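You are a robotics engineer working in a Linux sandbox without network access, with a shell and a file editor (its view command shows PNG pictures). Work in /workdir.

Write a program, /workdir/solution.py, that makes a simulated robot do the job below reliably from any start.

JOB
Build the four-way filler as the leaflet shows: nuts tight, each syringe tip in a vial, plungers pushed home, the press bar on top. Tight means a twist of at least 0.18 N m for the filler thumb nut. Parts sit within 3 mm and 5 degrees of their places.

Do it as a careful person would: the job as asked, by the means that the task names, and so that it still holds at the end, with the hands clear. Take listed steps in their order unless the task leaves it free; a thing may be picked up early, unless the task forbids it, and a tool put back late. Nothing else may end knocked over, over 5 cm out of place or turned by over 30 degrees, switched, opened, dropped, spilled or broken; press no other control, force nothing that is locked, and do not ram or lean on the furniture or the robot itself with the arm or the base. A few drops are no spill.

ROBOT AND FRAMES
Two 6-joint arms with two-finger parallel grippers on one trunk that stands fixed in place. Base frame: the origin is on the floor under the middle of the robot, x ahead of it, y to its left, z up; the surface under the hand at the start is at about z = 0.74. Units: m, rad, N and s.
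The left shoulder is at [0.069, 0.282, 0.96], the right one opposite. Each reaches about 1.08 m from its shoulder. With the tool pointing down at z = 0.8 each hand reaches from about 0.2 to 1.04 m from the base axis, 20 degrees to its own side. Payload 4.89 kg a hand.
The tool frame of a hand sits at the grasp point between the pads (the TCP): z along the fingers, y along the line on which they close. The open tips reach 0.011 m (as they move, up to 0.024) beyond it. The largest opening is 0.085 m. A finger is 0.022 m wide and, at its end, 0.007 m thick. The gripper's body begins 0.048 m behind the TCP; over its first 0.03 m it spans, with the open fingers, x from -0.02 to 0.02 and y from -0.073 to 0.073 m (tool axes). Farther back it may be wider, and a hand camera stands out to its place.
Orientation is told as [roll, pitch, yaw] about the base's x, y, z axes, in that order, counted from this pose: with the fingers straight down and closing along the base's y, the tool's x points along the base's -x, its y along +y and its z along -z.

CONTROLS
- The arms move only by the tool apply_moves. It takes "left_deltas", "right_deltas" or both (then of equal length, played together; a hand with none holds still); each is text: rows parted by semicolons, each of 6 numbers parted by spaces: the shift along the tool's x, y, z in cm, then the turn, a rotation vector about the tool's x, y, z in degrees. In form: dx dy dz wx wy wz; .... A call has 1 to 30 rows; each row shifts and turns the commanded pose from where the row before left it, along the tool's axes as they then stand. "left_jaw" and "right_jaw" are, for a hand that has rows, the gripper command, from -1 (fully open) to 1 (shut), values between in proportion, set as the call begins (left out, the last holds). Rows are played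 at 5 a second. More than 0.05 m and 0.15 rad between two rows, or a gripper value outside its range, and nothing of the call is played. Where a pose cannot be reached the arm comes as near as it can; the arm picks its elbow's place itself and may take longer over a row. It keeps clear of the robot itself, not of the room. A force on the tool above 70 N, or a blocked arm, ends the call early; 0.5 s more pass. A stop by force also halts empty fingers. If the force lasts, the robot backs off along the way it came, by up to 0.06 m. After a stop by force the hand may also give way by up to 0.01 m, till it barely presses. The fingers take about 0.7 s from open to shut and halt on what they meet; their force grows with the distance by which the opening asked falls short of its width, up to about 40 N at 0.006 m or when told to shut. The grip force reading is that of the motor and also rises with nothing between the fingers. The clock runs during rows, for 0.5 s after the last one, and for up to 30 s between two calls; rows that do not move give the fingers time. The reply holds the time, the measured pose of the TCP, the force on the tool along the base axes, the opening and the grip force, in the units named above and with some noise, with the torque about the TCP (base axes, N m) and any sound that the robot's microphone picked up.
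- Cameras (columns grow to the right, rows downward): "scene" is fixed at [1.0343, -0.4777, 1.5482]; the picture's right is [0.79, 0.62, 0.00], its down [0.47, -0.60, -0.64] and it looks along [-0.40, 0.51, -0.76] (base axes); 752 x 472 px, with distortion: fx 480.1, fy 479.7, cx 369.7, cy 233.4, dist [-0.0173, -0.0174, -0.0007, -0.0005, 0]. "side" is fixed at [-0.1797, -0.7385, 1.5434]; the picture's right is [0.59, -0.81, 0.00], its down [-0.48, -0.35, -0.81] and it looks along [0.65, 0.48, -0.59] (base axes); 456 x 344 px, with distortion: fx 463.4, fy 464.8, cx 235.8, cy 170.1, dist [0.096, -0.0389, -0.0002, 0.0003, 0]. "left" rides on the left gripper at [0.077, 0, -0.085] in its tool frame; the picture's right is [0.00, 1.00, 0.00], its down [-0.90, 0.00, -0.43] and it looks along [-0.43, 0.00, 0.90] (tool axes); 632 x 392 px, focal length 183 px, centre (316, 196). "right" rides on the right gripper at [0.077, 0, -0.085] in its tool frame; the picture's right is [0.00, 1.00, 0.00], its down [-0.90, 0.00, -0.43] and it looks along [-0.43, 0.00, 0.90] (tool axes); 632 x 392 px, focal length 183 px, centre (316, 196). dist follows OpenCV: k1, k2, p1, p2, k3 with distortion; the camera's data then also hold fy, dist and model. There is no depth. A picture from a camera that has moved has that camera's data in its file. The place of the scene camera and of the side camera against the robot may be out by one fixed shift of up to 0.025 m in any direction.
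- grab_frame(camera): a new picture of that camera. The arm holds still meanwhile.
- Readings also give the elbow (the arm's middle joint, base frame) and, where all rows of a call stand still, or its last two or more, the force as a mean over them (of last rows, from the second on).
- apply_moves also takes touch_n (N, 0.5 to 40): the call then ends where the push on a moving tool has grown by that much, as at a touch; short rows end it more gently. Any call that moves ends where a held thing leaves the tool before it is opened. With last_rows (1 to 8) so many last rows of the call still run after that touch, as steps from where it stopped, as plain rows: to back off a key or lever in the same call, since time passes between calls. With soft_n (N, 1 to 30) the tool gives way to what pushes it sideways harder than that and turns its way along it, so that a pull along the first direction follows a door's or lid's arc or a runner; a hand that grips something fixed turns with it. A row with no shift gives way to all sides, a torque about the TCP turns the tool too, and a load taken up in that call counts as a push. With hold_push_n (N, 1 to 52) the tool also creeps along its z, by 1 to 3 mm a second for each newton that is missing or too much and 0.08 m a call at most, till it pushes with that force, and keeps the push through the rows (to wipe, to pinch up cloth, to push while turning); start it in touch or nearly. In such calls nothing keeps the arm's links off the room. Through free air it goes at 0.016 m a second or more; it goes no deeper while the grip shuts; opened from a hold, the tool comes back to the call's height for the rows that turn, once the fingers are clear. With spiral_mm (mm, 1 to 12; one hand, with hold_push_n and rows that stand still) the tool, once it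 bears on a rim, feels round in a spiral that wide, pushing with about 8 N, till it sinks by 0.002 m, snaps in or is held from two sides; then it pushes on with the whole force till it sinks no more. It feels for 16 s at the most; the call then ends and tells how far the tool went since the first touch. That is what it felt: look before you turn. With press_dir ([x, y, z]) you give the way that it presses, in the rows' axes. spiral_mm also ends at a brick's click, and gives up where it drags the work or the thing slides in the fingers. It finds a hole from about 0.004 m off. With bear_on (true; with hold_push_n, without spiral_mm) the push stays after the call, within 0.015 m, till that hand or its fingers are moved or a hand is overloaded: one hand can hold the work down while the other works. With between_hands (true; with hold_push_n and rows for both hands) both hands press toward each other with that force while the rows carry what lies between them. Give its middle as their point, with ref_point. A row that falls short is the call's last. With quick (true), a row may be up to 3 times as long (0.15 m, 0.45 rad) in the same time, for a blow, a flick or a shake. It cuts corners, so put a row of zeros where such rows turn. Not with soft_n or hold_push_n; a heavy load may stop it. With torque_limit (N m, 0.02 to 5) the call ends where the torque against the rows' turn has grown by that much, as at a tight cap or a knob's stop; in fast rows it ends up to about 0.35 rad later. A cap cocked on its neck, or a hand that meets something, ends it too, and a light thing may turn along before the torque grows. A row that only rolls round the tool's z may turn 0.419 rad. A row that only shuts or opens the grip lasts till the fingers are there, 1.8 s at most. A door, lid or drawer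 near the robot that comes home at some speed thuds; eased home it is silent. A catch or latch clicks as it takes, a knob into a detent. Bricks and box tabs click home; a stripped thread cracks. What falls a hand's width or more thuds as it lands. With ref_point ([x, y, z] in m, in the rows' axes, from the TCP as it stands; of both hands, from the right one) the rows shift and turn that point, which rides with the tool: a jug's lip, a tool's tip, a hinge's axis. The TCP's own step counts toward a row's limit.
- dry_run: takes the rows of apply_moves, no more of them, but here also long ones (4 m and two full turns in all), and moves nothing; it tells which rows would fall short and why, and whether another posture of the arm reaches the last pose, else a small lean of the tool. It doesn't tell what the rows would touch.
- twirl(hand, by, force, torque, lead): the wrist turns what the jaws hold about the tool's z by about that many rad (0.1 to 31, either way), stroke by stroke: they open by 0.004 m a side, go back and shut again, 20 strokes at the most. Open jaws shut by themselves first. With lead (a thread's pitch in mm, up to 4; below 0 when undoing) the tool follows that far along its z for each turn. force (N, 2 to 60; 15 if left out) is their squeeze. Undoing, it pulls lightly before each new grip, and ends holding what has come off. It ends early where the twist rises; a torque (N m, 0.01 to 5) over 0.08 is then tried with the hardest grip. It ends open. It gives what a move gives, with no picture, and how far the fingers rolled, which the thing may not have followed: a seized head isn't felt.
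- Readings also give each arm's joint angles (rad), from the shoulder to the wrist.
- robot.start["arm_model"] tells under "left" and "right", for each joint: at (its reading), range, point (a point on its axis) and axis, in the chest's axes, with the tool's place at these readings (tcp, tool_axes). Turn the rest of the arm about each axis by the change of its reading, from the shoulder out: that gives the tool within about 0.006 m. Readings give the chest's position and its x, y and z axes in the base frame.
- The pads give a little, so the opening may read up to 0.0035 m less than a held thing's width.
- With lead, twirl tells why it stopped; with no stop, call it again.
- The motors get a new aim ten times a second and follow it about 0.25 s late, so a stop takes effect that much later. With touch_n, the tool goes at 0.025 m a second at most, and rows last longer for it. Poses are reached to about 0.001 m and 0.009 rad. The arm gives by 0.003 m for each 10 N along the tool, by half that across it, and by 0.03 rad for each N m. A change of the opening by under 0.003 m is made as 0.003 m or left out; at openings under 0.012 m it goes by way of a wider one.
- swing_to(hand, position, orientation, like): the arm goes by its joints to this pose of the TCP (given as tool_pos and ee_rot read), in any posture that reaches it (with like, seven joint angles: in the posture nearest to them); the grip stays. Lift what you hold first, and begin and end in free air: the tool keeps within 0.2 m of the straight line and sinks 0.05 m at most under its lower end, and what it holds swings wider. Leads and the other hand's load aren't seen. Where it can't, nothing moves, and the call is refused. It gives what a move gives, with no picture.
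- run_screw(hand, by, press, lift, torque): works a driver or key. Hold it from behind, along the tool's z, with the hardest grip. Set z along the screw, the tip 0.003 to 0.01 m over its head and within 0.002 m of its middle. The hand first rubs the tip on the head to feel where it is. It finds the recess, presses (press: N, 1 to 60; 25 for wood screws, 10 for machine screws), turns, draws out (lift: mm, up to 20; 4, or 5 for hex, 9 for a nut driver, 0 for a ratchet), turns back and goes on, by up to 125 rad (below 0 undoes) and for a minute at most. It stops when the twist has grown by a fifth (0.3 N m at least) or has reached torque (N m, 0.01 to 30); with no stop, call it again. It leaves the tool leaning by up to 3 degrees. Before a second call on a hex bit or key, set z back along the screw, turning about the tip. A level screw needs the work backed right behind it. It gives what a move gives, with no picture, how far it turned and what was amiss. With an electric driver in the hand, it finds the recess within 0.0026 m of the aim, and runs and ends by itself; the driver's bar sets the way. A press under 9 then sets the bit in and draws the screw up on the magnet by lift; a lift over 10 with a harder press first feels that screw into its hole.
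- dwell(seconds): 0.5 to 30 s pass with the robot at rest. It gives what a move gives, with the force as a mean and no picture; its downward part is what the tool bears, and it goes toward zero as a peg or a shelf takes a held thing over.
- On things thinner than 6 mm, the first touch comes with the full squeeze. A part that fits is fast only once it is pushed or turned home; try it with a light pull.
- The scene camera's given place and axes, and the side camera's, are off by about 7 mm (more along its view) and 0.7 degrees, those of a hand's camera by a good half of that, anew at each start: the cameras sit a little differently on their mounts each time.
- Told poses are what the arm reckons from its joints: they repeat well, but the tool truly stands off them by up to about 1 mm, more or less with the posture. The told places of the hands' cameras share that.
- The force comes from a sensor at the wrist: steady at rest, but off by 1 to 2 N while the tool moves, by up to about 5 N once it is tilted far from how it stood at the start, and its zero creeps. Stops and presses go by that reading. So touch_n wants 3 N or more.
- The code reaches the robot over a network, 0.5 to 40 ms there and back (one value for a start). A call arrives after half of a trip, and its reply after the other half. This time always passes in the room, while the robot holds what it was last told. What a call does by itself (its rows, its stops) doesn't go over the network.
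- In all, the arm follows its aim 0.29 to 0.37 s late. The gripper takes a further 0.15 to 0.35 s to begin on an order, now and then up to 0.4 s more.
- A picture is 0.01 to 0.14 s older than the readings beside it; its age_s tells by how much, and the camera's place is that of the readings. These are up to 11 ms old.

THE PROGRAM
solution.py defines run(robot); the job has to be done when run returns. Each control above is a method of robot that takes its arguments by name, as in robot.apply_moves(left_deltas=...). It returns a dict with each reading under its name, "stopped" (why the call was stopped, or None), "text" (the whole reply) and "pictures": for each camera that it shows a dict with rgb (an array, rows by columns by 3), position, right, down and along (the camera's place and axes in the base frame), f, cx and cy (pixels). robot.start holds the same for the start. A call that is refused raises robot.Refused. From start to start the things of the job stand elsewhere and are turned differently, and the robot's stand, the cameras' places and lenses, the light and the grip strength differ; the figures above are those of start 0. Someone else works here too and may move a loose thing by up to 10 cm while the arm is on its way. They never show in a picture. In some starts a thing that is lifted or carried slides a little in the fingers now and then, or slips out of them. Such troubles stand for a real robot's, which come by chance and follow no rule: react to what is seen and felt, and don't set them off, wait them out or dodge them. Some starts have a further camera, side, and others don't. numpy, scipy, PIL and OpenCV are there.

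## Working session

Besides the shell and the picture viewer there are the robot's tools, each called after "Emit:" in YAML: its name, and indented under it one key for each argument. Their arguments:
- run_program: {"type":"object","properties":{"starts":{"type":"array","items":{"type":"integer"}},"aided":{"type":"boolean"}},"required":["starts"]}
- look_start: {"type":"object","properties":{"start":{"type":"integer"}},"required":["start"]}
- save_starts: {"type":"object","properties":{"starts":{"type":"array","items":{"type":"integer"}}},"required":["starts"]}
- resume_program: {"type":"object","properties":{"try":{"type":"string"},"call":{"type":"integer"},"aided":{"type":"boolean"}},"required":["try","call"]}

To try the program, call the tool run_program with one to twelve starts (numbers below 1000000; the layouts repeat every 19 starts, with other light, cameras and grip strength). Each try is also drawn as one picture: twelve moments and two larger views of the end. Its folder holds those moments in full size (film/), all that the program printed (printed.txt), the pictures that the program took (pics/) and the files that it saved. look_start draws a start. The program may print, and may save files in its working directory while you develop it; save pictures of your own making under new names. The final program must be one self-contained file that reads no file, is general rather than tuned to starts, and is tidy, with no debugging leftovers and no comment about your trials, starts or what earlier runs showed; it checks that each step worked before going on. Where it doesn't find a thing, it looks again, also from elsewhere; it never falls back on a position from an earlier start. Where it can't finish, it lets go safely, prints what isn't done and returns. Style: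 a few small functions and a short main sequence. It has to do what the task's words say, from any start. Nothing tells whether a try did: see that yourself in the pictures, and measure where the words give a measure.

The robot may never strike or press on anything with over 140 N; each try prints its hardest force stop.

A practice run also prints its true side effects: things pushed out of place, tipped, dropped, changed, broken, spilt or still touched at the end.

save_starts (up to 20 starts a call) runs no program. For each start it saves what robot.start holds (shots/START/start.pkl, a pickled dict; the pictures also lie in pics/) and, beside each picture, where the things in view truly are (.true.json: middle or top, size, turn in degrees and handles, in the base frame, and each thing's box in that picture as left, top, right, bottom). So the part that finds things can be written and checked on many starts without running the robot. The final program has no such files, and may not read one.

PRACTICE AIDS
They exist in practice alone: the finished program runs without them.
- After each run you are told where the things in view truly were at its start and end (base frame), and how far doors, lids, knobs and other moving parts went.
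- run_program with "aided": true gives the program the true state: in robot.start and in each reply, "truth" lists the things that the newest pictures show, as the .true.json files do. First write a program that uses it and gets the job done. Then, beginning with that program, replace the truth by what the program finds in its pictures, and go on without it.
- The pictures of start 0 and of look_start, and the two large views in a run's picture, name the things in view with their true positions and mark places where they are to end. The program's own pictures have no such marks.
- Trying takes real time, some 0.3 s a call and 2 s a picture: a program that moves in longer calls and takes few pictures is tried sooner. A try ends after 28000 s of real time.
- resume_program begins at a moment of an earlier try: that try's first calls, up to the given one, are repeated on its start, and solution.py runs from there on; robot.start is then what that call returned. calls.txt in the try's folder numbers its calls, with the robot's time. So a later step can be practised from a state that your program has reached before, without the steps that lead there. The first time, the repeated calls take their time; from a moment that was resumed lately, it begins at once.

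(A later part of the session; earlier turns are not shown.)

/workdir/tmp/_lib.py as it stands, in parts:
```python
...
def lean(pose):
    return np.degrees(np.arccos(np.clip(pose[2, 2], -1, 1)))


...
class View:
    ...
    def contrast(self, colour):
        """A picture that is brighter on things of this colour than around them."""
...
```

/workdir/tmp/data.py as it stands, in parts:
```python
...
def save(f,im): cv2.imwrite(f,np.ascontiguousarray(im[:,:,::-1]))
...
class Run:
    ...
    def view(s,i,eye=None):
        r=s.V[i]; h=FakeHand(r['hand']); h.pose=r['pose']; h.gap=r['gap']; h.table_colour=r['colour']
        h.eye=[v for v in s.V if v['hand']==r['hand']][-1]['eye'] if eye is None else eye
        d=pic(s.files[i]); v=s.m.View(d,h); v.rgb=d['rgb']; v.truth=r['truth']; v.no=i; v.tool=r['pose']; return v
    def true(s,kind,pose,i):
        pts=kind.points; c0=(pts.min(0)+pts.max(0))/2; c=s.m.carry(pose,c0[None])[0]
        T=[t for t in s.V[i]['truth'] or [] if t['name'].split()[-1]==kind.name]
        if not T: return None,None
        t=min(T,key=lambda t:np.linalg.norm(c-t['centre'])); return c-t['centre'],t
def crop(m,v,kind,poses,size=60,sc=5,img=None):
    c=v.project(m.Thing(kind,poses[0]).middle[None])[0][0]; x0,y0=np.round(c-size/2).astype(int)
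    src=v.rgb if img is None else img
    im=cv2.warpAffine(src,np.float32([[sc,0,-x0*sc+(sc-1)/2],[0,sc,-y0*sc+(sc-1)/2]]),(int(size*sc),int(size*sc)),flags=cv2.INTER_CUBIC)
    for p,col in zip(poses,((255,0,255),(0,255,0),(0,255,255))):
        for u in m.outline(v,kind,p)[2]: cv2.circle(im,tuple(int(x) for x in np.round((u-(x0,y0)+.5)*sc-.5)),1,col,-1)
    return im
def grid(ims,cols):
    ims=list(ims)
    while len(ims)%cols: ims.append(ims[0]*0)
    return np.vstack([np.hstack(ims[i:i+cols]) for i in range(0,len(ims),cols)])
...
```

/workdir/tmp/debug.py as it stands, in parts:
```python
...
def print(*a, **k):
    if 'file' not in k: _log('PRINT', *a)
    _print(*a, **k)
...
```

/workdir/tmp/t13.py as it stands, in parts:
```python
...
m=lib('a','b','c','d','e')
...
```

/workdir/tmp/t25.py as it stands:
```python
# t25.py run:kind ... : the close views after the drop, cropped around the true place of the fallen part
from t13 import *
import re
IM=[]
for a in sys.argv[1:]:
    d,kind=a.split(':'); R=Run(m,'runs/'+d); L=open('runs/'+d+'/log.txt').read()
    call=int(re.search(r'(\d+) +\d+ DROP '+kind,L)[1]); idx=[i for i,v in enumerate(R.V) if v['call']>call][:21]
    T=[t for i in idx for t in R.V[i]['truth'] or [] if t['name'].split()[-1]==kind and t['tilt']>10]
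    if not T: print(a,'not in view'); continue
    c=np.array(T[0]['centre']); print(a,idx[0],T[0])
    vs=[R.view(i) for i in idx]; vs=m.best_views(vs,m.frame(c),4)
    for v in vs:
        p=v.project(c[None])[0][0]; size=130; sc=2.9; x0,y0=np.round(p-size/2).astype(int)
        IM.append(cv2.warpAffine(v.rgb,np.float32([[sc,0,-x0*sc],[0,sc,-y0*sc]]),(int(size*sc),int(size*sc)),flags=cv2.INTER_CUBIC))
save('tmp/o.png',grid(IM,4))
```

Emit:
run_program:
  starts: [1,2,6,9,11,12,14,17]
  aided: true

```text
start 1: the program ran to its end; ended at 3234 s after 1127 calls; force stops 0; side effects: none; picture: runs/035_start1/film.png
truly, at the start (base frame, m): filler base middle [0.859, -0.097, 0.751], turned 92.0 degrees; filler upright middle [0.88, -0.338, 0.824], turned -90.0 degrees; filler upright middle [0.88, -0.402, 0.824], turned -90.0 degrees; syringe plate middle [0.768, -0.41, 0.76], turned -90.0 degrees; glass vial middle [0.917, 0.313, 0.773], turned 113.0 degrees; syringe barrel middle [0.88, 0.262, 0.789], turned -90.0 degrees; glass vial middle [0.949, 0.127, 0.773], turned -73.0 degrees; syringe barrel middle [0.88, 0.214, 0.789], turned -90.0 degrees; glass vial middle [0.649, -0.062, 0.773], turned 86.0 degrees; syringe barrel middle [0.88, 0.166, 0.789], turned -90.0 degrees; glass vial middle [0.879, 0.065, 0.773], turned -67.0 degrees; syringe barrel middle [0.88, 0.118, 0.789], turned -90.0 degrees; press bar middle [0.641, -0.453, 0.749], turned 84.0 degrees; filler thumb nut middle [0.716, 0.018, 0.748], turned -23.0 degrees; filler thumb nut middle [0.657, 0.018, 0.748], turned 52.0 degrees; filler plunger middle [0.78, 0.262, 0.791], turned -90.0 degrees
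truly, at the end (base frame, m): filler base middle [0.846, -0.09, 0.751], turned 100.0 degrees; filler upright middle [0.865, -0.193, 0.824], turned -80.0 degrees; filler upright middle [0.826, 0.013, 0.824], turned -80.0 degrees; syringe plate middle [0.845, -0.089, 0.885], turned 101.0 degrees; glass vial middle [0.835, -0.031, 0.779], turned 151.0 degrees; syringe barrel middle [0.834, -0.03, 0.848], turned -79.0 degrees; glass vial middle [0.842, -0.07, 0.779], turned -125.0 degrees; syringe barrel middle [0.842, -0.07, 0.848], turned -79.0 degrees; glass vial middle [0.85, -0.109, 0.779], turned -59.0 degrees; syringe barrel middle [0.849, -0.109, 0.848], turned -79.0 degrees; glass vial middle [0.857, -0.148, 0.779], turned -29.0 degrees; syringe barrel middle [0.857, -0.148, 0.848], turned -79.0 degrees; press bar middle [0.846, -0.091, 0.909], turned -79.0 degrees; filler thumb nut middle [0.865, -0.193, 0.897], turned 148.0 degrees; filler thumb nut middle [0.826, 0.013, 0.897], turned 114.0 degrees; filler plunger middle [0.834, -0.03, 0.86], turned 107.0 degrees
Setback: the vial was dropped by the harness
Setback: the upright was dropped by the harness
Setback: the fingers met something over the upright
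Setback: the plate was dropped by the harness
Setback: the nut was dropped by the harness
Setback: the barrel was dropped by the harness
Setback: the plunger was dropped by the harness
Setback: the plunger slipped out of the fingers
Setback: the bar was dropped by the harness

start 2: the program ran to its end; ended at 3400 s after 1159 calls; force stops 0; side effects: none; picture: runs/035_start2/film.png
truly, at the start (base frame, m): filler base middle [0.733, -0.059, 0.751], turned 84.0 degrees; filler upright middle [0.816, -0.354, 0.824], turned -109.0 degrees; filler upright middle [0.795, -0.415, 0.824], turned -109.0 degrees; syringe plate middle [0.658, -0.422, 0.76], turned -84.0 degrees; glass vial middle [0.634, -0.056, 0.773], turned 143.0 degrees; syringe barrel middle [0.83, 0.285, 0.789], turned -92.0 degrees; glass vial middle [0.726, 0.272, 0.773], turned -52.0 degrees; syringe barrel middle [0.829, 0.237, 0.789], turned -92.0 degrees; glass vial middle [0.731, 0.313, 0.773], turned 6.0 degrees; syringe barrel middle [0.828, 0.189, 0.789], turned -92.0 degrees; glass vial middle [0.51, -0.033, 0.773], turned -28.0 degrees; syringe barrel middle [0.826, 0.141, 0.789], turned -92.0 degrees; press bar middle [0.528, -0.422, 0.755], turned 98.0 degrees; filler thumb nut middle [0.485, -0.249, 0.748], turned 43.0 degrees; filler thumb nut middle [0.716, -0.241, 0.748], turned -103.0 degrees; filler plunger middle [0.64, 0.279, 0.791], turned -88.0 degrees
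truly, at the end (base frame, m): filler base middle [0.733, -0.059, 0.751], turned 84.0 degrees; filler upright middle [0.722, -0.163, 0.824], turned -97.0 degrees; filler upright middle [0.744, 0.045, 0.824], turned -97.0 degrees; syringe plate middle [0.733, -0.058, 0.885], turned -96.0 degrees; glass vial middle [0.727, -0.119, 0.779], turned -96.0 degrees; syringe barrel middle [0.739, 0.001, 0.848], turned -96.0 degrees; glass vial middle [0.735, -0.04, 0.779], turned 90.0 degrees; syringe barrel middle [0.735, -0.039, 0.848], turned 84.0 degrees; glass vial middle [0.739, 0.0, 0.779], turned 177.0 degrees; syringe barrel middle [0.731, -0.078, 0.848], turned -96.0 degrees; glass vial middle [0.731, -0.079, 0.779], turned 147.0 degrees; syringe barrel middle [0.727, -0.119, 0.848], turned 84.0 degrees; press bar middle [0.733, -0.059, 0.909], turned 84.0 degrees; filler thumb nut middle [0.744, 0.045, 0.897], turned -62.0 degrees; filler thumb nut middle [0.722, -0.163, 0.897], turned -179.0 degrees; filler plunger middle [0.739, 0.001, 0.86], turned 71.0 degrees
Setback: the vial was dropped by the harness
Setback: the upright was dropped by the harness
Setback: the upright slipped out of the fingers
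Setback: the plate was dropped by the harness
Setback: the nut was dropped by the harness
Setback: the barrel was dropped by the harness
Setback: the plunger was dropped by the harness
Setback: the bar was dropped by the harness

start 6: the program ran to its end; ended at 3072 s after 1080 calls; force stops 0; side effects: none; picture: runs/035_start6/film.png
truly, at the start (base frame, m): filler base middle [0.831, -0.002, 0.751], turned -147.0 degrees; filler upright middle [0.899, -0.289, 0.824], turned -92.0 degrees; filler upright middle [0.898, -0.353, 0.824], turned -92.0 degrees; syringe plate middle [0.775, -0.268, 0.76], turned -90.0 degrees; glass vial middle [0.652, 0.083, 0.773], turned 156.0 degrees; syringe barrel middle [0.901, 0.341, 0.789], turned -92.0 degrees; glass vial middle [0.574, 0.047, 0.773], turned -81.0 degrees; syringe barrel middle [0.899, 0.293, 0.789], turned -92.0 degrees; glass vial middle [0.846, 0.313, 0.773], turned 48.0 degrees; syringe barrel middle [0.898, 0.245, 0.789], turned -92.0 degrees; glass vial middle [0.837, 0.427, 0.773], turned 119.0 degrees; syringe barrel middle [0.897, 0.197, 0.789], turned -92.0 degrees; press bar middle [0.625, -0.291, 0.749], turned 103.0 degrees; filler thumb nut middle [0.611, -0.147, 0.748], turned -99.0 degrees; filler thumb nut middle [0.653, 0.023, 0.748], turned 20.0 degrees; filler plunger middle [0.777, 0.299, 0.791], turned -103.0 degrees
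truly, at the end (base frame, m): filler base middle [0.811, 0.019, 0.751], turned -128.0 degrees; filler upright middle [0.746, -0.063, 0.824], turned 51.0 degrees; filler upright middle [0.876, 0.102, 0.824], turned -129.0 degrees; syringe plate middle [0.81, 0.02, 0.885], turned -128.0 degrees; glass vial middle [0.773, -0.028, 0.779], turned -123.0 degrees; syringe barrel middle [0.847, 0.068, 0.848], turned -128.0 degrees; glass vial middle [0.798, 0.004, 0.779], turned -31.0 degrees; syringe barrel middle [0.822, 0.035, 0.848], turned -125.0 degrees; glass vial middle [0.823, 0.035, 0.779], turned 52.0 degrees; syringe barrel middle [0.798, 0.003, 0.848], turned -128.0 degrees; glass vial middle [0.848, 0.067, 0.779], turned -171.0 degrees; syringe barrel middle [0.773, -0.027, 0.848], turned 51.0 degrees; press bar middle [0.81, 0.02, 0.909], turned -128.0 degrees; filler thumb nut middle [0.876, 0.102, 0.897], turned -140.0 degrees; filler thumb nut middle [0.746, -0.063, 0.897], turned -145.0 degrees; filler plunger middle [0.847, 0.068, 0.86], turned 108.0 degrees
Setback: the vial was dropped by the harness
Setback: the upright was dropped by the harness
Setback: the plate was dropped by the harness
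Setback: the nut was dropped by the harness
Setback: the barrel was dropped by the harness
Setback: the plunger was dropped by the harness
Setback: the bar was dropped by the harness

start 9: the program ran to its end; ended at 1734 s after 658 calls; force stops 0; side effects: none; picture: runs/035_start9/film.png
truly, at the start (base frame, m): filler base middle [0.689, -0.025, 0.751], turned -67.0 degrees; filler upright middle [0.756, -0.273, 0.824], turned -117.0 degrees; filler upright middle [0.727, -0.33, 0.824], turned -117.0 degrees; syringe plate middle [0.62, -0.318, 0.76], turned -92.0 degrees; glass vial middle [0.543, 0.105, 0.773], turned 63.0 degrees; syringe barrel middle [0.752, 0.393, 0.789], turned -101.0 degrees; glass vial middle [0.565, 0.438, 0.773], turned 15.0 degrees; syringe barrel middle [0.743, 0.346, 0.789], turned -101.0 degrees; glass vial middle [0.874, 0.287, 0.773], turned -75.0 degrees; syringe barrel middle [0.734, 0.298, 0.789], turned -101.0 degrees; glass vial middle [0.534, 0.045, 0.773], turned -80.0 degrees; syringe barrel middle [0.725, 0.251, 0.789], turned -101.0 degrees; press bar middle [0.465, -0.282, 0.749], turned 101.0 degrees; filler thumb nut middle [0.54, -0.168, 0.748], turned 90.0 degrees; filler thumb nut middle [0.536, -0.34, 0.755], turned 15.0 degrees; filler plunger middle [0.647, 0.372, 0.791], turned -85.0 degrees
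truly, at the end (base frame, m): filler base middle [0.689, -0.025, 0.751], turned -67.0 degrees; filler upright middle [0.71, -0.227, 0.76], turned -32.0 degrees; filler upright middle [0.73, -0.122, 0.824], turned -66.0 degrees; syringe plate middle [0.62, -0.318, 0.76], turned -92.0 degrees; glass vial middle [0.697, -0.043, 0.779], turned -120.0 degrees; syringe barrel middle [0.752, 0.393, 0.789], turned -101.0 degrees; glass vial middle [0.665, 0.03, 0.779], turned 68.0 degrees; syringe barrel middle [0.743, 0.346, 0.789], turned -101.0 degrees; glass vial middle [0.681, -0.007, 0.779], turned -49.0 degrees; syringe barrel middle [0.734, 0.298, 0.789], turned -101.0 degrees; glass vial middle [0.713, -0.079, 0.779], turned 167.0 degrees; syringe barrel middle [0.725, 0.251, 0.789], turned -101.0 degrees; press bar middle [0.465, -0.282, 0.749], turned 101.0 degrees; filler thumb nut middle [0.54, -0.168, 0.748], turned 90.0 degrees; filler thumb nut middle [0.536, -0.34, 0.755], turned 15.0 degrees; filler plunger middle [0.647, 0.372, 0.791], turned -85.0 degrees
Setback: the vial was dropped by the harness
Setback: the upright was dropped by the harness
Setback: the fingers met something over the upright
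Setback: no upright is within reach
Setback: no upright is within reach
Setback: no upright is within reach
Setback: no upright is within reach
Setback: no upright is within reach
GAVE UP ('upright', np.float64(0.105))
Traceback (most recent call last):
  File "solution.py", line 1532, in run
    try: _run(_Robot(robot))
         ~~~~^^^^^^^^^^^^^^^
  File "solution.py", line 1433, in run
    mount(bench, kind, seat)
    ~~~~~^^^^^^^^^^^^^^^^^^^
  File "solution.py", line 1560, in mount
    if kind in (UPRIGHT, PLATE, BAR): raise RuntimeError('gave up')
                                      ^^^^^^^^^^^^^^^^^^^^^^^^^^^^^
RuntimeError: gave up

start 11: the program ran to its end; ended at 4489 s after 1704 calls; force stops 0; side effects: none; picture: runs/035_start11/film.png
truly, at the start (base frame, m): filler base middle [0.749, -0.027, 0.751], turned -97.0 degrees; filler upright middle [0.873, -0.249, 0.824], turned -92.0 degrees; filler upright middle [0.87, -0.312, 0.824], turned -92.0 degrees; syringe plate middle [0.688, -0.356, 0.76], turned -107.0 degrees; glass vial middle [0.605, 0.106, 0.773], turned 130.0 degrees; syringe barrel middle [0.823, 0.327, 0.789], turned -99.0 degrees; glass vial middle [1.027, 0.242, 0.773], turned -91.0 degrees; syringe barrel middle [0.816, 0.279, 0.789], turned -99.0 degrees; glass vial middle [0.751, 0.462, 0.773], turned -107.0 degrees; syringe barrel middle [0.809, 0.232, 0.789], turned -99.0 degrees; glass vial middle [0.871, 0.031, 0.773], turned 27.0 degrees; syringe barrel middle [0.802, 0.184, 0.789], turned -99.0 degrees; press bar middle [0.578, -0.337, 0.761], turned -56.0 degrees; filler thumb nut middle [0.649, -0.172, 0.748], turned -60.0 degrees; filler thumb nut middle [0.888, -0.132, 0.748], turned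 -35.0 degrees; filler plunger middle [0.705, 0.323, 0.791], turned -87.0 degrees
truly, at the end (base frame, m): filler base middle [0.749, -0.027, 0.751], turned -97.0 degrees; filler upright middle [0.767, -0.106, 0.787], turned -99.0 degrees; filler upright middle [0.762, 0.077, 0.824], turned -97.0 degrees; syringe plate middle [0.723, 0.008, 0.786], turned 81.0 degrees; glass vial middle [0.747, -0.045, 0.78], turned 172.0 degrees; syringe barrel middle [0.823, 0.327, 0.789], turned -99.0 degrees; glass vial middle [0.752, -0.007, 0.779], turned -118.0 degrees; syringe barrel middle [0.816, 0.28, 0.789], turned -98.0 degrees; glass vial middle [0.756, 0.033, 0.779], turned 81.0 degrees; syringe barrel middle [0.625, 0.037, 0.749], turned -5.0 degrees; glass vial middle [0.742, -0.087, 0.779], turned 169.0 degrees; syringe barrel middle [0.736, -0.059, 0.785], turned -107.0 degrees; press bar middle [0.578, -0.336, 0.761], turned -56.0 degrees; filler thumb nut middle [0.695, -0.095, 0.787], turned -99.0 degrees; filler thumb nut middle [0.78, 0.018, 0.775], turned -94.0 degrees; filler plunger middle [0.711, 0.297, 0.791], turned -90.0 degrees
Setback: the vial was dropped by the harness
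Setback: the upright was dropped by the harness
Setback: the plate was dropped by the harness
Setback: the nut was dropped by the harness
Setback: the nut is not where it was
Setback: no nut is to be seen
Setback: no nut is to be seen
Setback: no nut is to be seen
GAVE UP ('nut', np.float64(0.105))
Setback: skipping
Setback: the barrel was dropped by the harness
Setback: the base is not where it was
Setback: the base is not where it was
Setback: the base is not where it was
Setback: the base is not where it was
GAVE UP ('barrel', np.float64(-0.02))
Setback: skipping
Setback: the base is not where it was
Setback: the base is not where it was
Setback: the base is not where it was
Setback: the base is not where it was
Not mounted: barrel, barrel

start 12: the program ran to its end; ended at 4462 s after 1671 calls; force stops 0; side effects: none; picture: runs/035_start12/film.png
truly, at the start (base frame, m): filler base middle [0.897, -0.046, 0.751], turned -122.0 degrees; filler upright middle [0.91, -0.318, 0.824], turned -61.0 degrees; filler upright middle [0.941, -0.374, 0.824], turned -61.0 degrees; syringe plate middle [0.818, -0.36, 0.76], turned -90.0 degrees; glass vial middle [0.767, 0.37, 0.773], turned 154.0 degrees; syringe barrel middle [0.968, 0.328, 0.789], turned -68.0 degrees; glass vial middle [0.714, -0.004, 0.773], turned 115.0 degrees; syringe barrel middle [0.986, 0.284, 0.789], turned -68.0 degrees; glass vial middle [0.909, 0.19, 0.773], turned 45.0 degrees; syringe barrel middle [1.004, 0.239, 0.789], turned -68.0 degrees; glass vial middle [0.683, 0.074, 0.773], turned -152.0 degrees; syringe barrel middle [1.022, 0.195, 0.789], turned -68.0 degrees; press bar middle [0.691, -0.35, 0.749], turned -101.0 degrees; filler thumb nut middle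 [0.765, -0.273, 0.748], turned 5.0 degrees; filler thumb nut middle [0.961, -0.222, 0.748], turned 127.0 degrees; filler plunger middle [0.852, 0.295, 0.791], turned -103.0 degrees
truly, at the end (base frame, m): filler base middle [0.85, -0.041, 0.751], turned -95.0 degrees; filler upright middle [0.841, -0.145, 0.824], turned 84.0 degrees; filler upright middle [0.858, 0.063, 0.824], turned -96.0 degrees; syringe plate middle [0.849, -0.041, 0.885], turned -95.0 degrees; glass vial middle [0.855, 0.019, 0.779], turned 23.0 degrees; syringe barrel middle [0.854, 0.02, 0.848], turned -92.0 degrees; glass vial middle [0.844, -0.1, 0.779], turned -115.0 degrees; syringe barrel middle [0.851, -0.021, 0.848], turned -96.0 degrees; glass vial middle [0.848, -0.06, 0.779], turned -94.0 degrees; syringe barrel middle [0.848, -0.061, 0.848], turned -94.0 degrees; glass vial middle [0.852, -0.021, 0.779], turned -18.0 degrees; syringe barrel middle [0.845, -0.1, 0.848], turned -95.0 degrees; press bar middle [0.85, -0.041, 0.909], turned 85.0 degrees; filler thumb nut middle [0.858, 0.063, 0.897], turned 2.0 degrees; filler thumb nut middle [0.841, -0.145, 0.897], turned 155.0 degrees; filler plunger middle [0.687, 0.053, 0.748], turned 41.0 degrees
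Setback: the vial was dropped by the harness
Setback: the upright was dropped by the harness
Setback: the plate was dropped by the harness
Setback: the nut was dropped by the harness
Setback: the barrel was dropped by the harness
Setback: the plunger was dropped by the harness
Setback: the fingers did not close on the plunger
Setback: no plunger is to be seen
Setback: no plunger is to be seen
Setback: no plunger is to be seen
GAVE UP ('plunger', np.float64(0.06))
Setback: skipping
Setback: the bar was dropped by the harness

start 14: the program ran to its end; ended at 3115 s after 1135 calls; force stops 0; side effects: none; picture: runs/035_start14/film.png
truly, at the start (base frame, m): filler base middle [0.701, -0.189, 0.751], turned -93.0 degrees; filler upright middle [0.772, -0.414, 0.824], turned -74.0 degrees; filler upright middle [0.789, -0.476, 0.824], turned -74.0 degrees; syringe plate middle [0.654, -0.517, 0.76], turned -102.0 degrees; glass vial middle [0.674, 0.297, 0.773], turned 3.0 degrees; syringe barrel middle [0.799, 0.257, 0.789], turned -91.0 degrees; glass vial middle [0.787, -0.031, 0.773], turned -61.0 degrees; syringe barrel middle [0.798, 0.209, 0.789], turned -91.0 degrees; glass vial middle [0.499, 0.0, 0.773], turned 25.0 degrees; syringe barrel middle [0.797, 0.161, 0.789], turned -91.0 degrees; glass vial middle [0.505, -0.061, 0.773], turned 42.0 degrees; syringe barrel middle [0.796, 0.113, 0.789], turned -91.0 degrees; press bar middle [0.527, -0.524, 0.749], turned 82.0 degrees; filler thumb nut middle [0.559, -0.007, 0.748], turned -127.0 degrees; filler thumb nut middle [0.818, -0.225, 0.748], turned -24.0 degrees; filler plunger middle [0.664, 0.172, 0.791], turned -97.0 degrees
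truly, at the end (base frame, m): filler base middle [0.701, -0.189, 0.751], turned -93.0 degrees; filler upright middle [0.696, -0.293, 0.824], turned -93.0 degrees; filler upright middle [0.705, -0.084, 0.824], turned -93.0 degrees; syringe plate middle [0.7, -0.188, 0.885], turned -92.0 degrees; glass vial middle [0.703, -0.129, 0.779], turned -179.0 degrees; syringe barrel middle [0.703, -0.128, 0.848], turned -91.0 degrees; glass vial middle [0.698, -0.249, 0.779], turned -170.0 degrees; syringe barrel middle [0.701, -0.168, 0.848], turned -91.0 degrees; glass vial middle [0.702, -0.168, 0.779], turned 74.0 degrees; syringe barrel middle [0.7, -0.208, 0.848], turned 87.0 degrees; glass vial middle [0.699, -0.208, 0.779], turned 42.0 degrees; syringe barrel middle [0.698, -0.248, 0.848], turned 85.0 degrees; press bar middle [0.699, -0.189, 0.909], turned -92.0 degrees; filler thumb nut middle [0.705, -0.084, 0.897], turned 108.0 degrees; filler thumb nut middle [0.696, -0.293, 0.897], turned 1.0 degrees; filler plunger middle [0.703, -0.128, 0.86], turned -39.0 degrees
Setback: the vial was dropped by the harness
Setback: the upright was dropped by the harness
Setback: the plate slipped out of the fingers
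Setback: the nut was dropped by the harness
Setback: the barrel was dropped by the harness
Setback: the plunger was dropped by the harness
Setback: the fingers met something over the plunger
Setback: the right arm was stopped: stopped in row 1 (right hand): the held thing left the tool; the commanded pose is now the measured one

start 17: the program ran to its end; ended at 3849 s after 1450 calls; force stops 0; side effects: none; picture: runs/035_start17/film.png
truly, at the start (base frame, m): filler base middle [0.723, -0.015, 0.751], turned 179.0 degrees; filler upright middle [0.765, -0.256, 0.824], turned -76.0 degrees; filler upright middle [0.781, -0.318, 0.824], turned -76.0 degrees; syringe plate middle [0.638, -0.379, 0.76], turned -96.0 degrees; glass vial middle [0.501, 0.146, 0.773], turned 24.0 degrees; syringe barrel middle [0.802, 0.32, 0.789], turned -106.0 degrees; glass vial middle [0.529, 0.395, 0.773], turned 150.0 degrees; syringe barrel middle [0.789, 0.274, 0.789], turned -106.0 degrees; glass vial middle [0.6, 0.103, 0.773], turned -162.0 degrees; syringe barrel middle [0.776, 0.228, 0.789], turned -106.0 degrees; glass vial middle [0.512, 0.346, 0.773], turned 1.0 degrees; syringe barrel middle [0.763, 0.182, 0.789], turned -106.0 degrees; press bar middle [0.491, -0.439, 0.756], turned 48.0 degrees; filler thumb nut middle [0.521, 0.015, 0.748], turned 87.0 degrees; filler thumb nut middle [0.757, -0.144, 0.748], turned -174.0 degrees; filler plunger middle [0.669, 0.241, 0.791], turned -95.0 degrees
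truly, at the end (base frame, m): filler base middle [0.723, -0.015, 0.751], turned 179.0 degrees; filler upright middle [0.618, -0.013, 0.824], turned -2.0 degrees; filler upright middle [0.829, -0.017, 0.824], turned 179.0 degrees; syringe plate middle [0.723, -0.015, 0.885], turned 179.0 degrees; glass vial middle [0.703, -0.015, 0.779], turned 23.0 degrees; syringe barrel middle [0.784, -0.016, 0.848], turned 178.0 degrees; glass vial middle [0.784, -0.016, 0.779], turned -83.0 degrees; syringe barrel middle [0.744, -0.015, 0.848], turned 0.0 degrees; glass vial middle [0.663, -0.014, 0.779], turned -180.0 degrees; syringe barrel middle [0.704, -0.014, 0.848], turned -1.0 degrees; glass vial middle [0.744, -0.016, 0.779], turned 133.0 degrees; syringe barrel middle [0.664, -0.014, 0.848], turned -2.0 degrees; press bar middle [0.723, -0.014, 0.909], turned 179.0 degrees; filler thumb nut middle [0.618, -0.013, 0.897], turned 118.0 degrees; filler thumb nut middle [0.804, -0.035, 0.775], turned -170.0 degrees; filler plunger middle [0.784, -0.016, 0.86], turned -83.0 degrees
Setback: the vial was dropped by the harness
Setback: the upright was dropped by the harness
Setback: the plate was dropped by the harness
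Setback: the nut was dropped by the harness
Setback: no nut is within reach
Setback: the nut is not where it was
Setback: no nut is to be seen
Setback: no nut is to be seen
GAVE UP ('nut', np.float64(0.105))
Setback: skipping
Setback: the barrel was dropped by the harness
Setback: the plunger was dropped by the harness
Setback: the bar was dropped by the harness
```

```bash
cd /workdir; cp -r src tmp/src_035; F='find_leaflet\|found plate\|found bar\|found barrel'; echo == 9; grep -A40 "DROP upright" runs/035_start9/log.txt | grep -v "$F\|found nut\|found plunger" | cut -c1-190; echo == 11;  grep -A48 "DROP nut" runs/035_start11/log.txt | grep -v "$F\|found plunger" | cut -c1-190; echo == 17; grep -A48 "DROP nut" runs/035_start17/log.txt | grep -v "$F\|found plunger" | cut -c1-190; echo == 12; grep -A48 "DROP plunger" runs/035_start12/log.txt | grep -v "$F" | cut -c1-190
```

```text
== 9
 235   634 DROP upright 5 14 [ 745.4 -207.7  876.9]
 235   634 PRINT Setback: the upright was dropped by the harness
 283   726   fit find upright v87 sup 0.05 pl 0.06 moved[ 1.5 -2.8 -0. ] err[-14.1  28.5  45.5] tilt 0.1/71 yaw 18.7
 283   726   found upright 1.97[,762.7,-228.3,768.7]L71 1.54[,727.,-330.7,813.5]L0 0.63[,746.7,-220.7,782.,]L105 
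 283   726 mount ======== upright -105
 290   772   fit examine upright v100 sup 0.86 pl 0.87 moved[ 0.1 -0.1  0. ] err[-0.1  0.3 -0.7] tilt 71.4/71 yaw -1.0
 290   772   fit examine upright v100 sup 0.24 pl 0.24 moved[2.6 1.7 0.9] err[  0.8  -1.8 -24.8] tilt 90.0/71 yaw -65.8
 290   772   found upright 1.73[,762.9,-228.4,768.7]L71 err[-0.1  0.3 -0.7] tilt 71.4/71 yaw -0.9
 290   772 plan right w50 tilt 12/60 seated True short 0 from[ 774.8 -165.6  747.2] lean 71 to[ 731.4 -121.2  746. ]
 293   787   fit pick upright v101 sup 1.00 pl 1.07 moved[-0.4  0.2 -0. ] err[-0.5  0.5 -0.7] tilt 71.4/71 yaw -0.9
 295   791 PRINT Setback: the fingers met something over the upright
 343   881   fit find upright v118 sup 0.90 pl 0.96 moved[ 0.1 -0.1  0.1] err[-0.2  0.3 -0.6] tilt 71.3/71 yaw -1.2
 343   881   fit find upright v118 sup 0.34 pl 0.42 moved[3.1 1.1 4. ] err[  1.2  -2.5 -21.8] tilt 90.0/71 yaw -13.0
 343   881   found upright 1.86[,762.8,-228.5,768.9]L71 1.50[,726.7,-330.6,813.5]L0 
 343   881 mount ======== upright -105
 350   927   fit examine upright v125 sup 0.91 pl 0.85 moved[-0.2 -0.   0.2] err[-0.4  0.3 -0.5] tilt 71.5/71 yaw -0.1
 350   927   fit examine upright v125 sup 0.24 pl 0.23 moved[2.6 1.6 1.7] err[  0.5  -2.  -23.7] tilt 90.0/71 yaw -67.3
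 350   927   found upright 1.78[,762.6,-228.5,769.,]L71 err[-0.4  0.3 -0.5] tilt 71.5/71 yaw -0.1
 350   927 plan right w50 tilt 27/45 seated False short 0 from[ 774.6 -165.6  747.6] lean 71 to[ 808. -476.  740.]
 350   927 plan_nudge right at[ 762.6 -228.5  822.4] tilt 0 way[-58.   15.5   0. ]
 362   972   fit examine upright v128 sup 0.07 pl 0.06 moved[ 3.7 -1.3 -2. ] err[-4.1  2.3  9.5] tilt 76.9/90 yaw -71.4
 362   972   fit examine upright v128 sup 0.13 pl 0.15 moved[4.  0.1 5.3] err[-2.   0.8 -3. ] tilt 90.0/90 yaw -14.1
 362   972   found upright 1.96[,715.7,-217.5,759.6]L90 err[-0.1  0.2 -0.4] tilt 90.1/90 yaw 0.1
== 11
 443  1277 DROP nut 11 18 [790.5  29.8 922.2]
 443  1277 PRINT Setback: the nut was dropped by the harness
 491  1370   fit find nut v145 sup 0.11 pl 0.00 moved[ 0.9  0.9 -0.5] err[ 13.1  12.3 115. ] tilt 29.5/90
 491  1370   fit find nut v145 sup 0.12 pl 0.00 moved[ 0.2 -1.  -2.6] err[ 11.5  12.1 111. ] tilt 47.0/90
 491  1370   found nut 0.71[777.5,18.7,775.4]L95 err[1.  0.4 0.7] tilt 95.5/90
 491  1370 mount ======== nut 105
 498  1419   fit examine nut v161 sup 0.30 pl 0.00 moved[-0.6  0.2  1.4] err[0.4 0.6 1.6] tilt 87.8/90
 498  1419   fit examine nut v161 sup 0.31 pl 0.00 moved[ 0.   0.5 -0.5] err[0.5 1.1 0.8] tilt 90.0/90
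 498  1419   found nut 
 498  1419 PRINT Setback: the nut is not where it was
 548  1524   fit find nut v182 sup 0.49 pl 0.00 moved[-0.  -1.1 -0.5] err[ 1.  -0.5  0.2] tilt 93.9/90
 548  1524   fit find nut v182 sup 0.45 pl 0.00 moved[-0.3  0.2 -0.2] err[ 0.7 -0.3  0.5] tilt 90.0/90
 548  1524   found nut 
 587  1625   fit find nut v196 sup 0.21 pl 0.00 moved[-0.1 -0.3 -0.4] err[0.9 0.1 0.2] tilt 92.7/90
 587  1625   fit find nut v196 sup 0.21 pl 0.00 moved[ 0.  -0.4  0.1] err[ 1.  -0.4  0.6] tilt 90.0/90
 587  1625   found nut 
 625  1724   fit find nut v205 sup 0.24 pl 0.00 moved[-0.5  0.7 -3.3] err[ 0.4  1.2 -2.2] tilt 101.2/90
 625  1724   fit find nut v205 sup 0.21 pl 0.00 moved[ 0.4 -1.2  0.4] err[ 0.7  0.4 -0.3] tilt 90.0/90
 625  1724   found nut 
 625  1724 mount ======== nut 105
 625  1724 PRINT Setback: no nut is to be seen
== 17
 479  1368 DROP nut 12 19 [817.7 -43.5 931.5]
 479  1368 PRINT Setback: the nut was dropped by the harness
 527  1461   fit find nut v166 sup 0.10 pl -0.00 moved[-2.1 -1.3  2.2] err[ 10.3  -9.4 124.4] tilt 22.2/90
 527  1461   fit find nut v166 sup 0.10 pl 0.00 moved[-2.1  0.8 -0.6] err[  5.2  -7.7 124.4] tilt 0.0/90
 527  1461   found nut 
 566  1562   fit find nut v188 sup 0.14 pl 0.00 moved[-0.5 -0.8  0.6] err[ 12.1  -9.3 122.8] tilt 17.8/90
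 566  1562   fit find nut v188 sup 0.12 pl 0.00 moved[-1.3 -2.1  0.6] err[  8.3 -11.4 123.8] tilt 0.0/90
 566  1562   found nut 0.62[805.3,-30.8,776.6]L88 err[-2.1  5.1  1.5] tilt 87.7/90
 566  1562 mount ======== nut 105
 572  1610   fit examine nut v192 sup 0.33 pl 0.00 moved[ 2.6  1.6 -2.9] err[ 0.6  6.4 -2.1] tilt 76.4/90
 572  1610   fit examine nut v192 sup 0.34 pl 0.00 moved[ 2.3  3.2 -3.9] err[ 3.1  9.6 -7.9] tilt 90.0/90
 572  1610   found nut 0.87[806.3,-32.1,773.4]L68 err[-1.   2.6 -2.9] tilt 68.0/90
 572  1610 plan None
 572  1610 PRINT Setback: no nut is within reach
 620  1718   fit find nut v208 sup 0.40 pl 0.00 moved[-1.5 -1.   4.5] err[-2.5  2.2  1.8] tilt 71.7/90
 620  1718   fit find nut v208 sup 0.41 pl 0.00 moved[0.1 0.7 2.3] err[-1.9  3.   1.6] tilt 90.0/90
 620  1718   found nut 
 659  1819   fit find nut v226 sup 0.38 pl 0.00 moved[-1.4  0.5  4. ] err[-2.3  3.1  0.9] tilt 65.2/90
 659  1819   fit find nut v226 sup 0.40 pl 0.00 moved[ 2.9  0.7 -2.2] err[-0.8  3.6  0.8] tilt 47.0/90
 659  1819   found nut 0.74[803.5,-31.5,776.2]L90 err[1.3 0.4 1.2] tilt 90.0/90
 659  1819 mount ======== nut 105
== 12
 924  2761 DROP plunger 10 32 [817.1 198.8 835.5]
 924  2761 PRINT Setback: the plunger was dropped by the harness
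 971  2851   fit find plunger v276 sup 0.02 pl 0.00 moved[-0.9  1.5 -1.9] err[-85.5  62.2  35.1] tilt 12.0/89
 971  2851   fit find plunger v276 sup 0.06 pl -0.00 moved[-5.5  3.2 -6.8] err[-100.1   67.3   29.3] tilt 0.0/89
 971  2851   found plunger 1.24[902.3,141.8,749.4]L88 err[-1.   3.4  1.4] tilt 88.0/89
 971  2851 mount ======== plunger 60
 980  2891   fit examine plunger v288 sup 0.42 pl 0.41 moved[-0.1 -0.  -1.9] err[-1.   3.4 -0.5] tilt 89.7/89
 980  2891   fit examine plunger v288 sup 0.42 pl 0.41 moved[ 0.3 -0.  -1.1] err[-0.8  3.4 -0.3] tilt 88.0/89
 980  2891   found plunger 0.95[903.9,141.5,748.5]L91 err[0.8 3.2 0.5] tilt 90.7/89
 980  2891 plan left w11 tilt 8/2 seated False short 0 from[945.5 154.4 749.1] lean 91 to[744.7  23.3 746. ]
 982  2904   fit pick plunger v290 sup 0.55 pl 0.33 moved[-2.2  0.6 -0. ] err[-1.4  3.8  0.5] tilt 90.7/89
 985  2910 pick gap 12.8 off[ 0.2  0.  -0.4]
 987  2914   fit see_load plunger v291 sup 0.66 pl 0.83 moved[-0.5  0.   1.3] err[ 0.1 -1.   1.8] tilt 84.8/91
 988  2919 release 0.6 -0.4 -0.6 6.7! F[0.0, -1.6, 0.4] M[0.23, -0.02, 0.01]
 997  2940   fit examine plunger v293 sup 0.36 pl 0.68 moved[ 2.6 -0.7 -2.4] err[ 2.4 -1.6 -1. ] tilt 89.3/89
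 997  2940   fit examine plunger v293 sup 0.35 pl 0.65 moved[ 0.1  0.3 -1.8] err[ 2.5 -1.4 -1.9] tilt 88.0/89
 997  2940   found plunger 1.00[718.1,52.3,745.1]L88 err[ 6.  -4.5 -2.9] tilt 88.0/89
 997  2940 plan right w18 tilt 2/2 seated False short 0 from[687.1  82.8 743.6] lean 88 to[728.7  25.3 746. ]
1002  2970   fit pick plunger v295 sup 0.43 pl 0.70 moved[ 1.8 -1.8  0. ] err[ 7.8 -6.4 -2.9] tilt 88.0/89
1005  2976 pick gap 17.2 off[ 0.8  0.  -0.4]
1008  2983   fit see_load plunger v296 sup 0.71 pl 0.82 moved[-0.1  0.4  2.3] err[-5.5  6.2 -0.1] tilt 90.1/89
1009  2989 release -0.3 3.7! F[0.1, -1.7, 1.7] M[0.22, -0.01, 0.01]
1019  3017   fit examine plunger v298 sup 0.34 pl 0.58 moved[-0.   0.8 -0.5] err[-6.6  6.4 -2.2] tilt 95.0/89
1019  3017   fit examine plunger v298 sup 0.40 pl 0.43 moved[2.1 2.  0.2] err[-4.5  8.5  3.4] tilt 88.0/89
1019  3017   found plunger 0.85[701.1,59.4,753.4]L87 err[-3.8  9.3  5.5] tilt 87.4/89
1019  3017 plan right w18 tilt 43/45 seated True short 1 from[731.4  28.2 751.4] lean 87 to[853.9  19.4 815.5]
1023  3040   fit pick plunger v300 sup 0.60 pl 0.37 moved[-0.9 -0.5 -0. ] err[-4.7  8.8  5.5] tilt 87.4/89
1027  3048 PRINT Setback: the fingers did not close on the plunger
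1076  3148   fit find plunger v310 sup 0.42 pl 0.69 moved[ -0.  -14.   -5.6] err[ 0.7  1.  -6.1] tilt 88.7/89
1076  3148   fit find plunger v310 sup 0.41 pl 0.72 moved[ 0.1 -0.3  0.5] err[ 1.   0.8 -5.1] tilt 88.0/89
1076  3148   found plunger 
1115  3232   fit find plunger v325 sup 0.22 pl 0.32 moved[  0.3  -9.2 -10. ] err[  1.1   5.8 -10.5] tilt 89.2/89
1115  3232   fit find plunger v325 sup 0.36 pl 0.62 moved[-0.7 -5.   3.8] err[ 0.3  0.8 -5.8] tilt 88.0/89
1115  3232   found plunger 
```

```bash
cd /workdir && python3 tmp/t25.py 035_start9:upright 035_start11:nut 035_start17:nut 035_start12:plunger 2>&1 | cut -c1-220; echo == 14; grep -A48 "DROP plunger" runs/035_start14/log.txt | grep -v "find_leaflet\|found plate\|found bar" | cut -c1-190
```

```text
035_start9:upright 77 {'name': 'filler upright', 'centre': [0.761, -0.239, 0.773], 'size': [0.012, 0.05, 0.157], 'yaw': -117.0, 'tilt': 71, 'foot_top_z': [0.74, 0.805]}
035_start11:nut 139 {'name': 'filler thumb nut', 'centre': [0.78, 0.018, 0.775], 'size': [0.026, 0.026, 0.016], 'yaw': -94.0, 'tilt': 90, 'foot_top_z': [0.758, 0.792]}
035_start17:nut 151 {'name': 'filler thumb nut', 'centre': [0.804, -0.035, 0.775], 'size': [0.026, 0.026, 0.016], 'yaw': -170.0, 'tilt': 90, 'foot_top_z': [0.762, 0.788]}
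035_start12:plunger 266 {'name': 'filler plunger', 'centre': [0.902, 0.138, 0.748], 'size': [0.018, 0.018, 0.09], 'yaw': 101.0, 'tilt': 89, 'foot_top_z': [0.737, 0.759]}
== 14
 745  2175 DROP plunger 3 25 [661.3 152.7 834.8]
 745  2175 PRINT Setback: the plunger was dropped by the harness
 793  2265   fit find plunger v231 sup 0.03 pl -0.00 moved[-0.6  2.5  0. ] err[ -84.3 -101.8   36.8] tilt 0.1/89
 793  2265   found plunger 1.19[747.7,249.2,749.5]L88 err[ 3.3 -8.9  1.5] tilt 88.0/89
 793  2265 mount ======== plunger 60
 802  2302   fit examine plunger v245 sup 0.30 pl 0.61 moved[ 1.8 -0.6 -2.1] err[ 5.1 -9.4 -0.6] tilt 87.3/89
 802  2302   fit examine plunger v245 sup 0.35 pl 0.57 moved[-0.4  4.  -3.2] err[ 4.6 -5.5 -4.3] tilt 88.0/89
 802  2302   found plunger 0.86[748.9,252.5,743.6]L88 err[ 4.6 -5.5 -4.3] tilt 88.0/89
 802  2302 plan left w18 tilt 43/45 seated True short 5 from[724.6 288.5 742.1] lean 88 to[ 702.3 -128.8  815.5]
 805  2314   fit pick plunger v246 sup 0.32 pl 0.50 moved[-4.  -1.3 -0. ] err[ 0.6 -6.8 -4.3] tilt 88.0/89
 807  2316 PRINT Setback: the fingers met something over the plunger
 855  2408   fit find plunger v255 sup 0.44 pl 0.70 moved[ 2.6  0.3 -0. ] err[ 5.2 -5.9 -4.4] tilt 90.6/89
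 855  2408   fit find plunger v255 sup 0.42 pl 0.67 moved[ 0.  1. -4.] err[ 5.2 -4.8 -6.4] tilt 88.0/89
 855  2408   found plunger 1.08[748.,249.9,748.,]L88 err[ 3.7 -8.2  0. ] tilt 88.0/89
 855  2408 mount ======== plunger 60
 864  2446   fit examine plunger v268 sup 0.38 pl 0.64 moved[ 0.4 -0.  -0.4] err[ 4.1 -8.2 -0.4] tilt 87.4/89
 864  2446   fit examine plunger v268 sup 0.28 pl 0.67 moved[-0.5  3.2 -3.6] err[ 3.7 -5.1 -4.5] tilt 88.0/89
 864  2446   found plunger 1.02[748.5,249.8,747.6]L87 err[ 4.1 -8.2 -0.4] tilt 87.4/89
 864  2446 plan left w11 tilt 3/2 seated False short 0 from[726.1 287.1 745.6] lean 87 to[735.5 296.  746. ]
 864  2446 plan_nudge left at[735.  272.2 779.1] tilt 0 way[-52.  30.   0.]
 876  2488   fit examine plunger v273 sup 0.20 pl 0.12 moved[-2.5  2.7  6.4] err[7.7 1.5 6. ] tilt 89.6/89
 876  2488   fit examine plunger v273 sup 0.21 pl 0.13 moved[-0.2  0.2 -1.6] err[7.5 1.7 5.6] tilt 88.0/89
 876  2488   found plunger 1.22[691.9,272.2,746.9]L89 err[ 5.6 -8.8 -1.1] tilt 89.3/89
 876  2488 plan left w18 tilt 29/60 seated True short 10 from[670.1 309.8 746.3] lean 89 to[ 702.3 -128.8  815.5]
 876  2488 plan_nudge left at[691.9 272.2 777. ] tilt 0 way[ 0. 20.  0.]
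 888  2524   fit examine plunger v276 sup 0.45 pl 0.66 moved[ 0.6 -0.4  1.4] err[-2.8  0.7  0.4] tilt 88.4/89
 888  2524   fit examine plunger v276 sup 0.45 pl 0.65 moved[-0.2 -0.  -0.7] err[-3.   0.7  0. ] tilt 88.0/89
 888  2524   found plunger 1.10[692.4,291.8,748.,]L88 1.01[703.5,278.2,747.8]L91 err[-3.   0.7  0. ] tilt 88.0/89
 888  2524 plan left w18 tilt 28/60 seated True short 9 from[669.7 328.9 746.5] lean 88 to[ 702.3 -128.8  815.5]
 888  2524 plan_nudge None
 891  2536   fit pick plunger v277 sup 0.56 pl 0.87 moved[ 3.2 -0.7  0. ] err[ 0.2 -0.   0. ] tilt 88.0/89
 894  2542 pick gap 17.3 off[-0.9  0.   0.1]
 897  2550   fit see_load plunger v278 sup 0.84 pl 0.56 moved[-0.5 -3.1  0.5] err[-1.6 -2.3 -1. ] tilt 3.3/1
 897  2550   fit track_base plate v278 sup 0.98 pl 0.80 moved[-0.4 -0.2  0. ] err[-0.5 -0.9  0. ] tilt 0.0/0 yaw -0.4
 989  2707   peck 46 3.1! 3.4! 3.1! .. 3.3! 3.2! 0.1
 989  2707   in at [-1.2 -4.2  0. ]
 990  2712 release 0.5 F[1.0, 0.6, 1.3] M[0.05, -0.09, -0.01]
 996  2722   * apply_moves  [ 706.5 -115.6  926.5] heard: snap
 997  2723 press 7.5!
```

View /workdir/tmp/o.png

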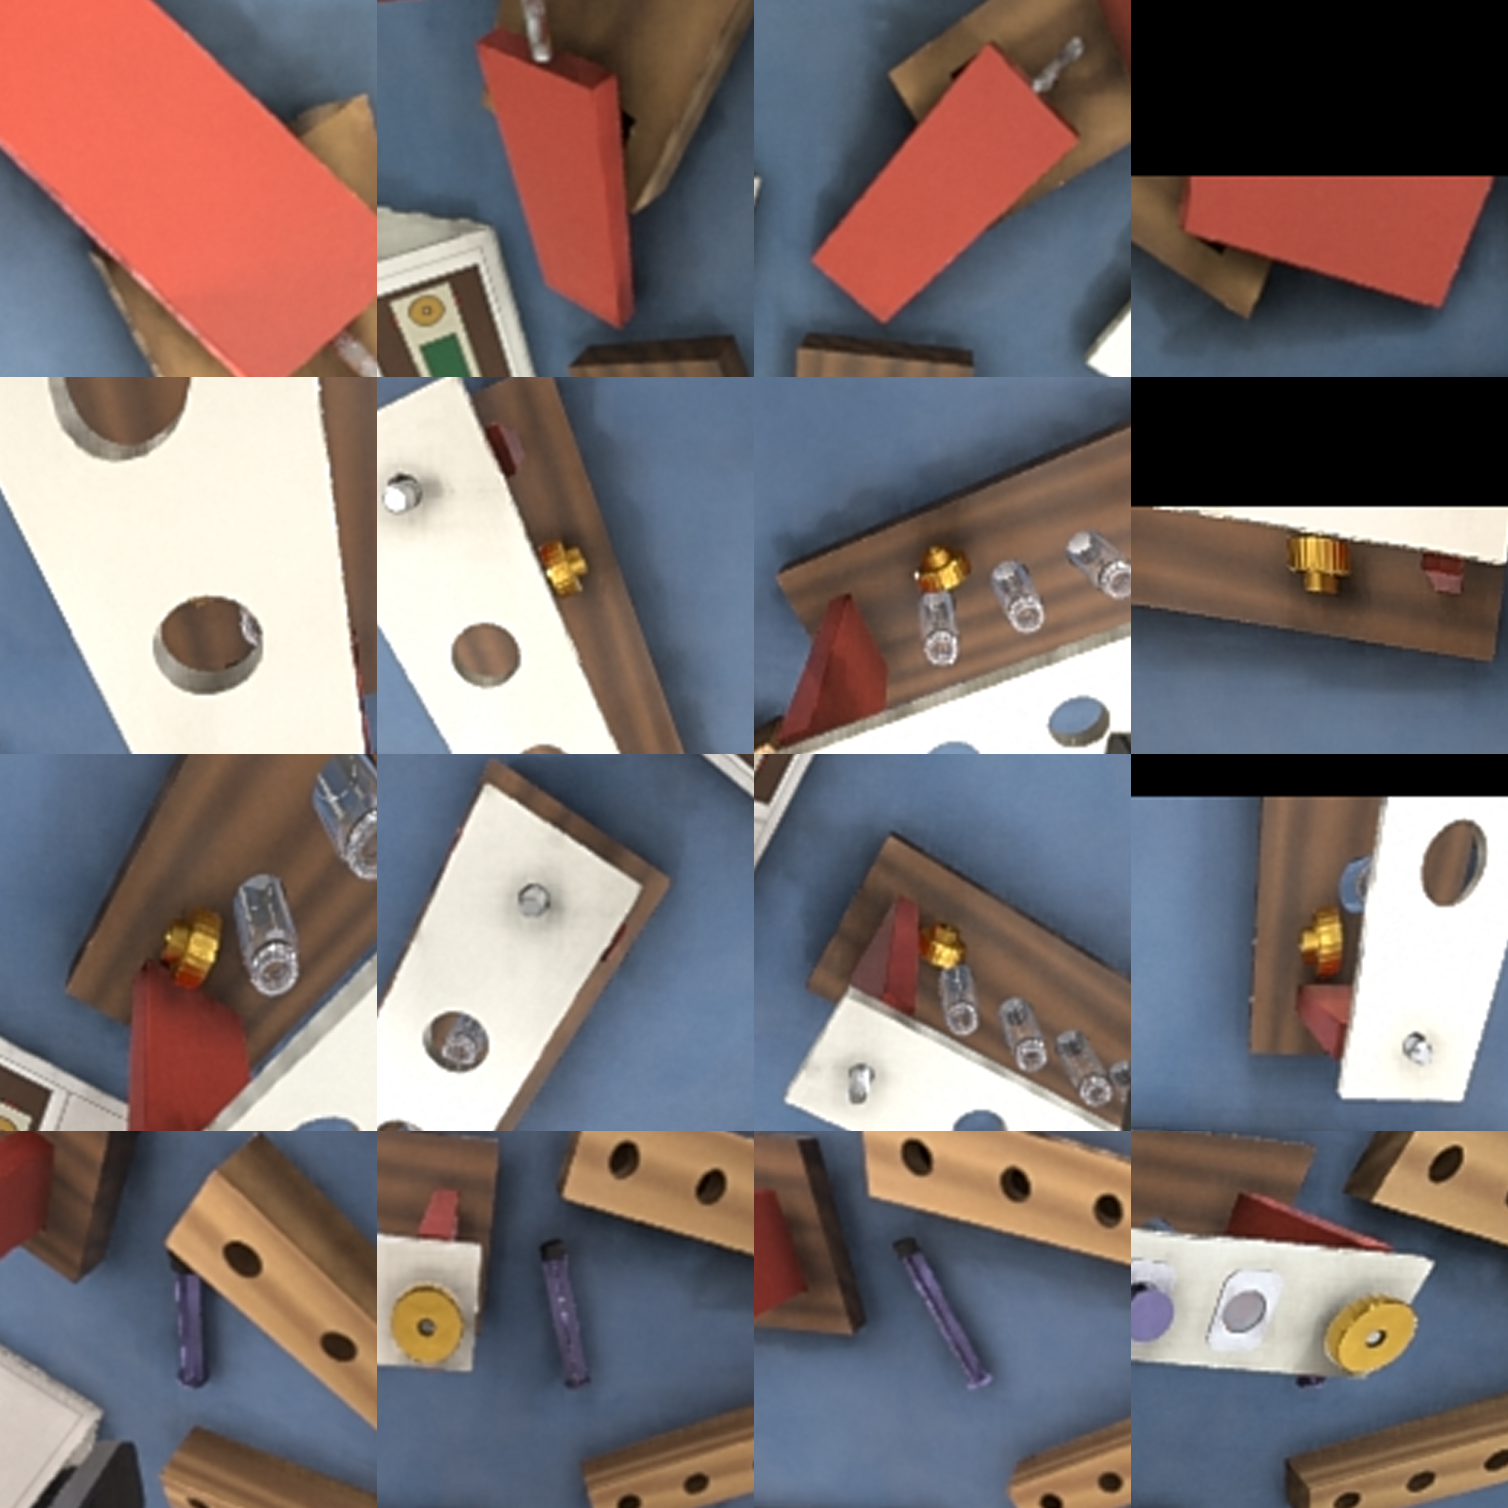

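```bash
cd /workdir && cat > tmp/t42.py <<'E'
# collect close views of lying plungers
from t13 import *
import os
S=[]
for d in sorted(glob.glob('runs/03[15]_start*')):
    R=Run(m,d); last=None
    for f in R.F:
        if f['kind']=='plunger' and f['who']=='examine': last=f
        if f['kind']=='plunger' and f['who']=='plan' and last is not None:
            p=f['things'][f['part']][1]
            if m.lean(p)>20:
                e,t=R.true(m.PLUNGER,p,last['views'][0])
                S.append((d,last['views'],p,[x for i,x in enumerate(f['things']) if i!=f['part']],t if t and np.linalg.norm(e)<.02 else None))
            last=None
pickle.dump(S,open('tmp/plu.pkl','wb')); print(len(S),[(s[0][5:],s[1][0],bool(s[4])) for s in S])
ims=[]
for j in range(0,len(S),2):
    d,vn,p,th,t=S[j]; R=Run(m,d)
    for i in vn[:2]:
        v=R.view(i); ims.append(crop(m,v,m.PLUNGER,[p],size=160,sc=1.2)[:190,:190])
        c=np.uint8(np.clip(128+v.contrast('purple')*250,0,255)); ims.append(crop(m,v,m.PLUNGER,[p],size=160,sc=1.2,img=np.dstack([c]*3))[:190,:190])
save('tmp/o.png',grid(ims[:48],8))
E
python3 tmp/t42.py
```

```text
14 [('031_start0', 365, False), ('031_start0', 389, False), ('031_start0', 415, False), ('031_start0', 440, False), ('031_start0', 445, False), ('035_start1', 293, True), ('035_start1', 319, True), ('035_start12', 287, True), ('035_start12', 294, True), ('035_start12', 299, True), ('035_start14', 244, True), ('035_start14', 269, True), ('035_start14', 272, True), ('035_start14', 275, True)]
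```

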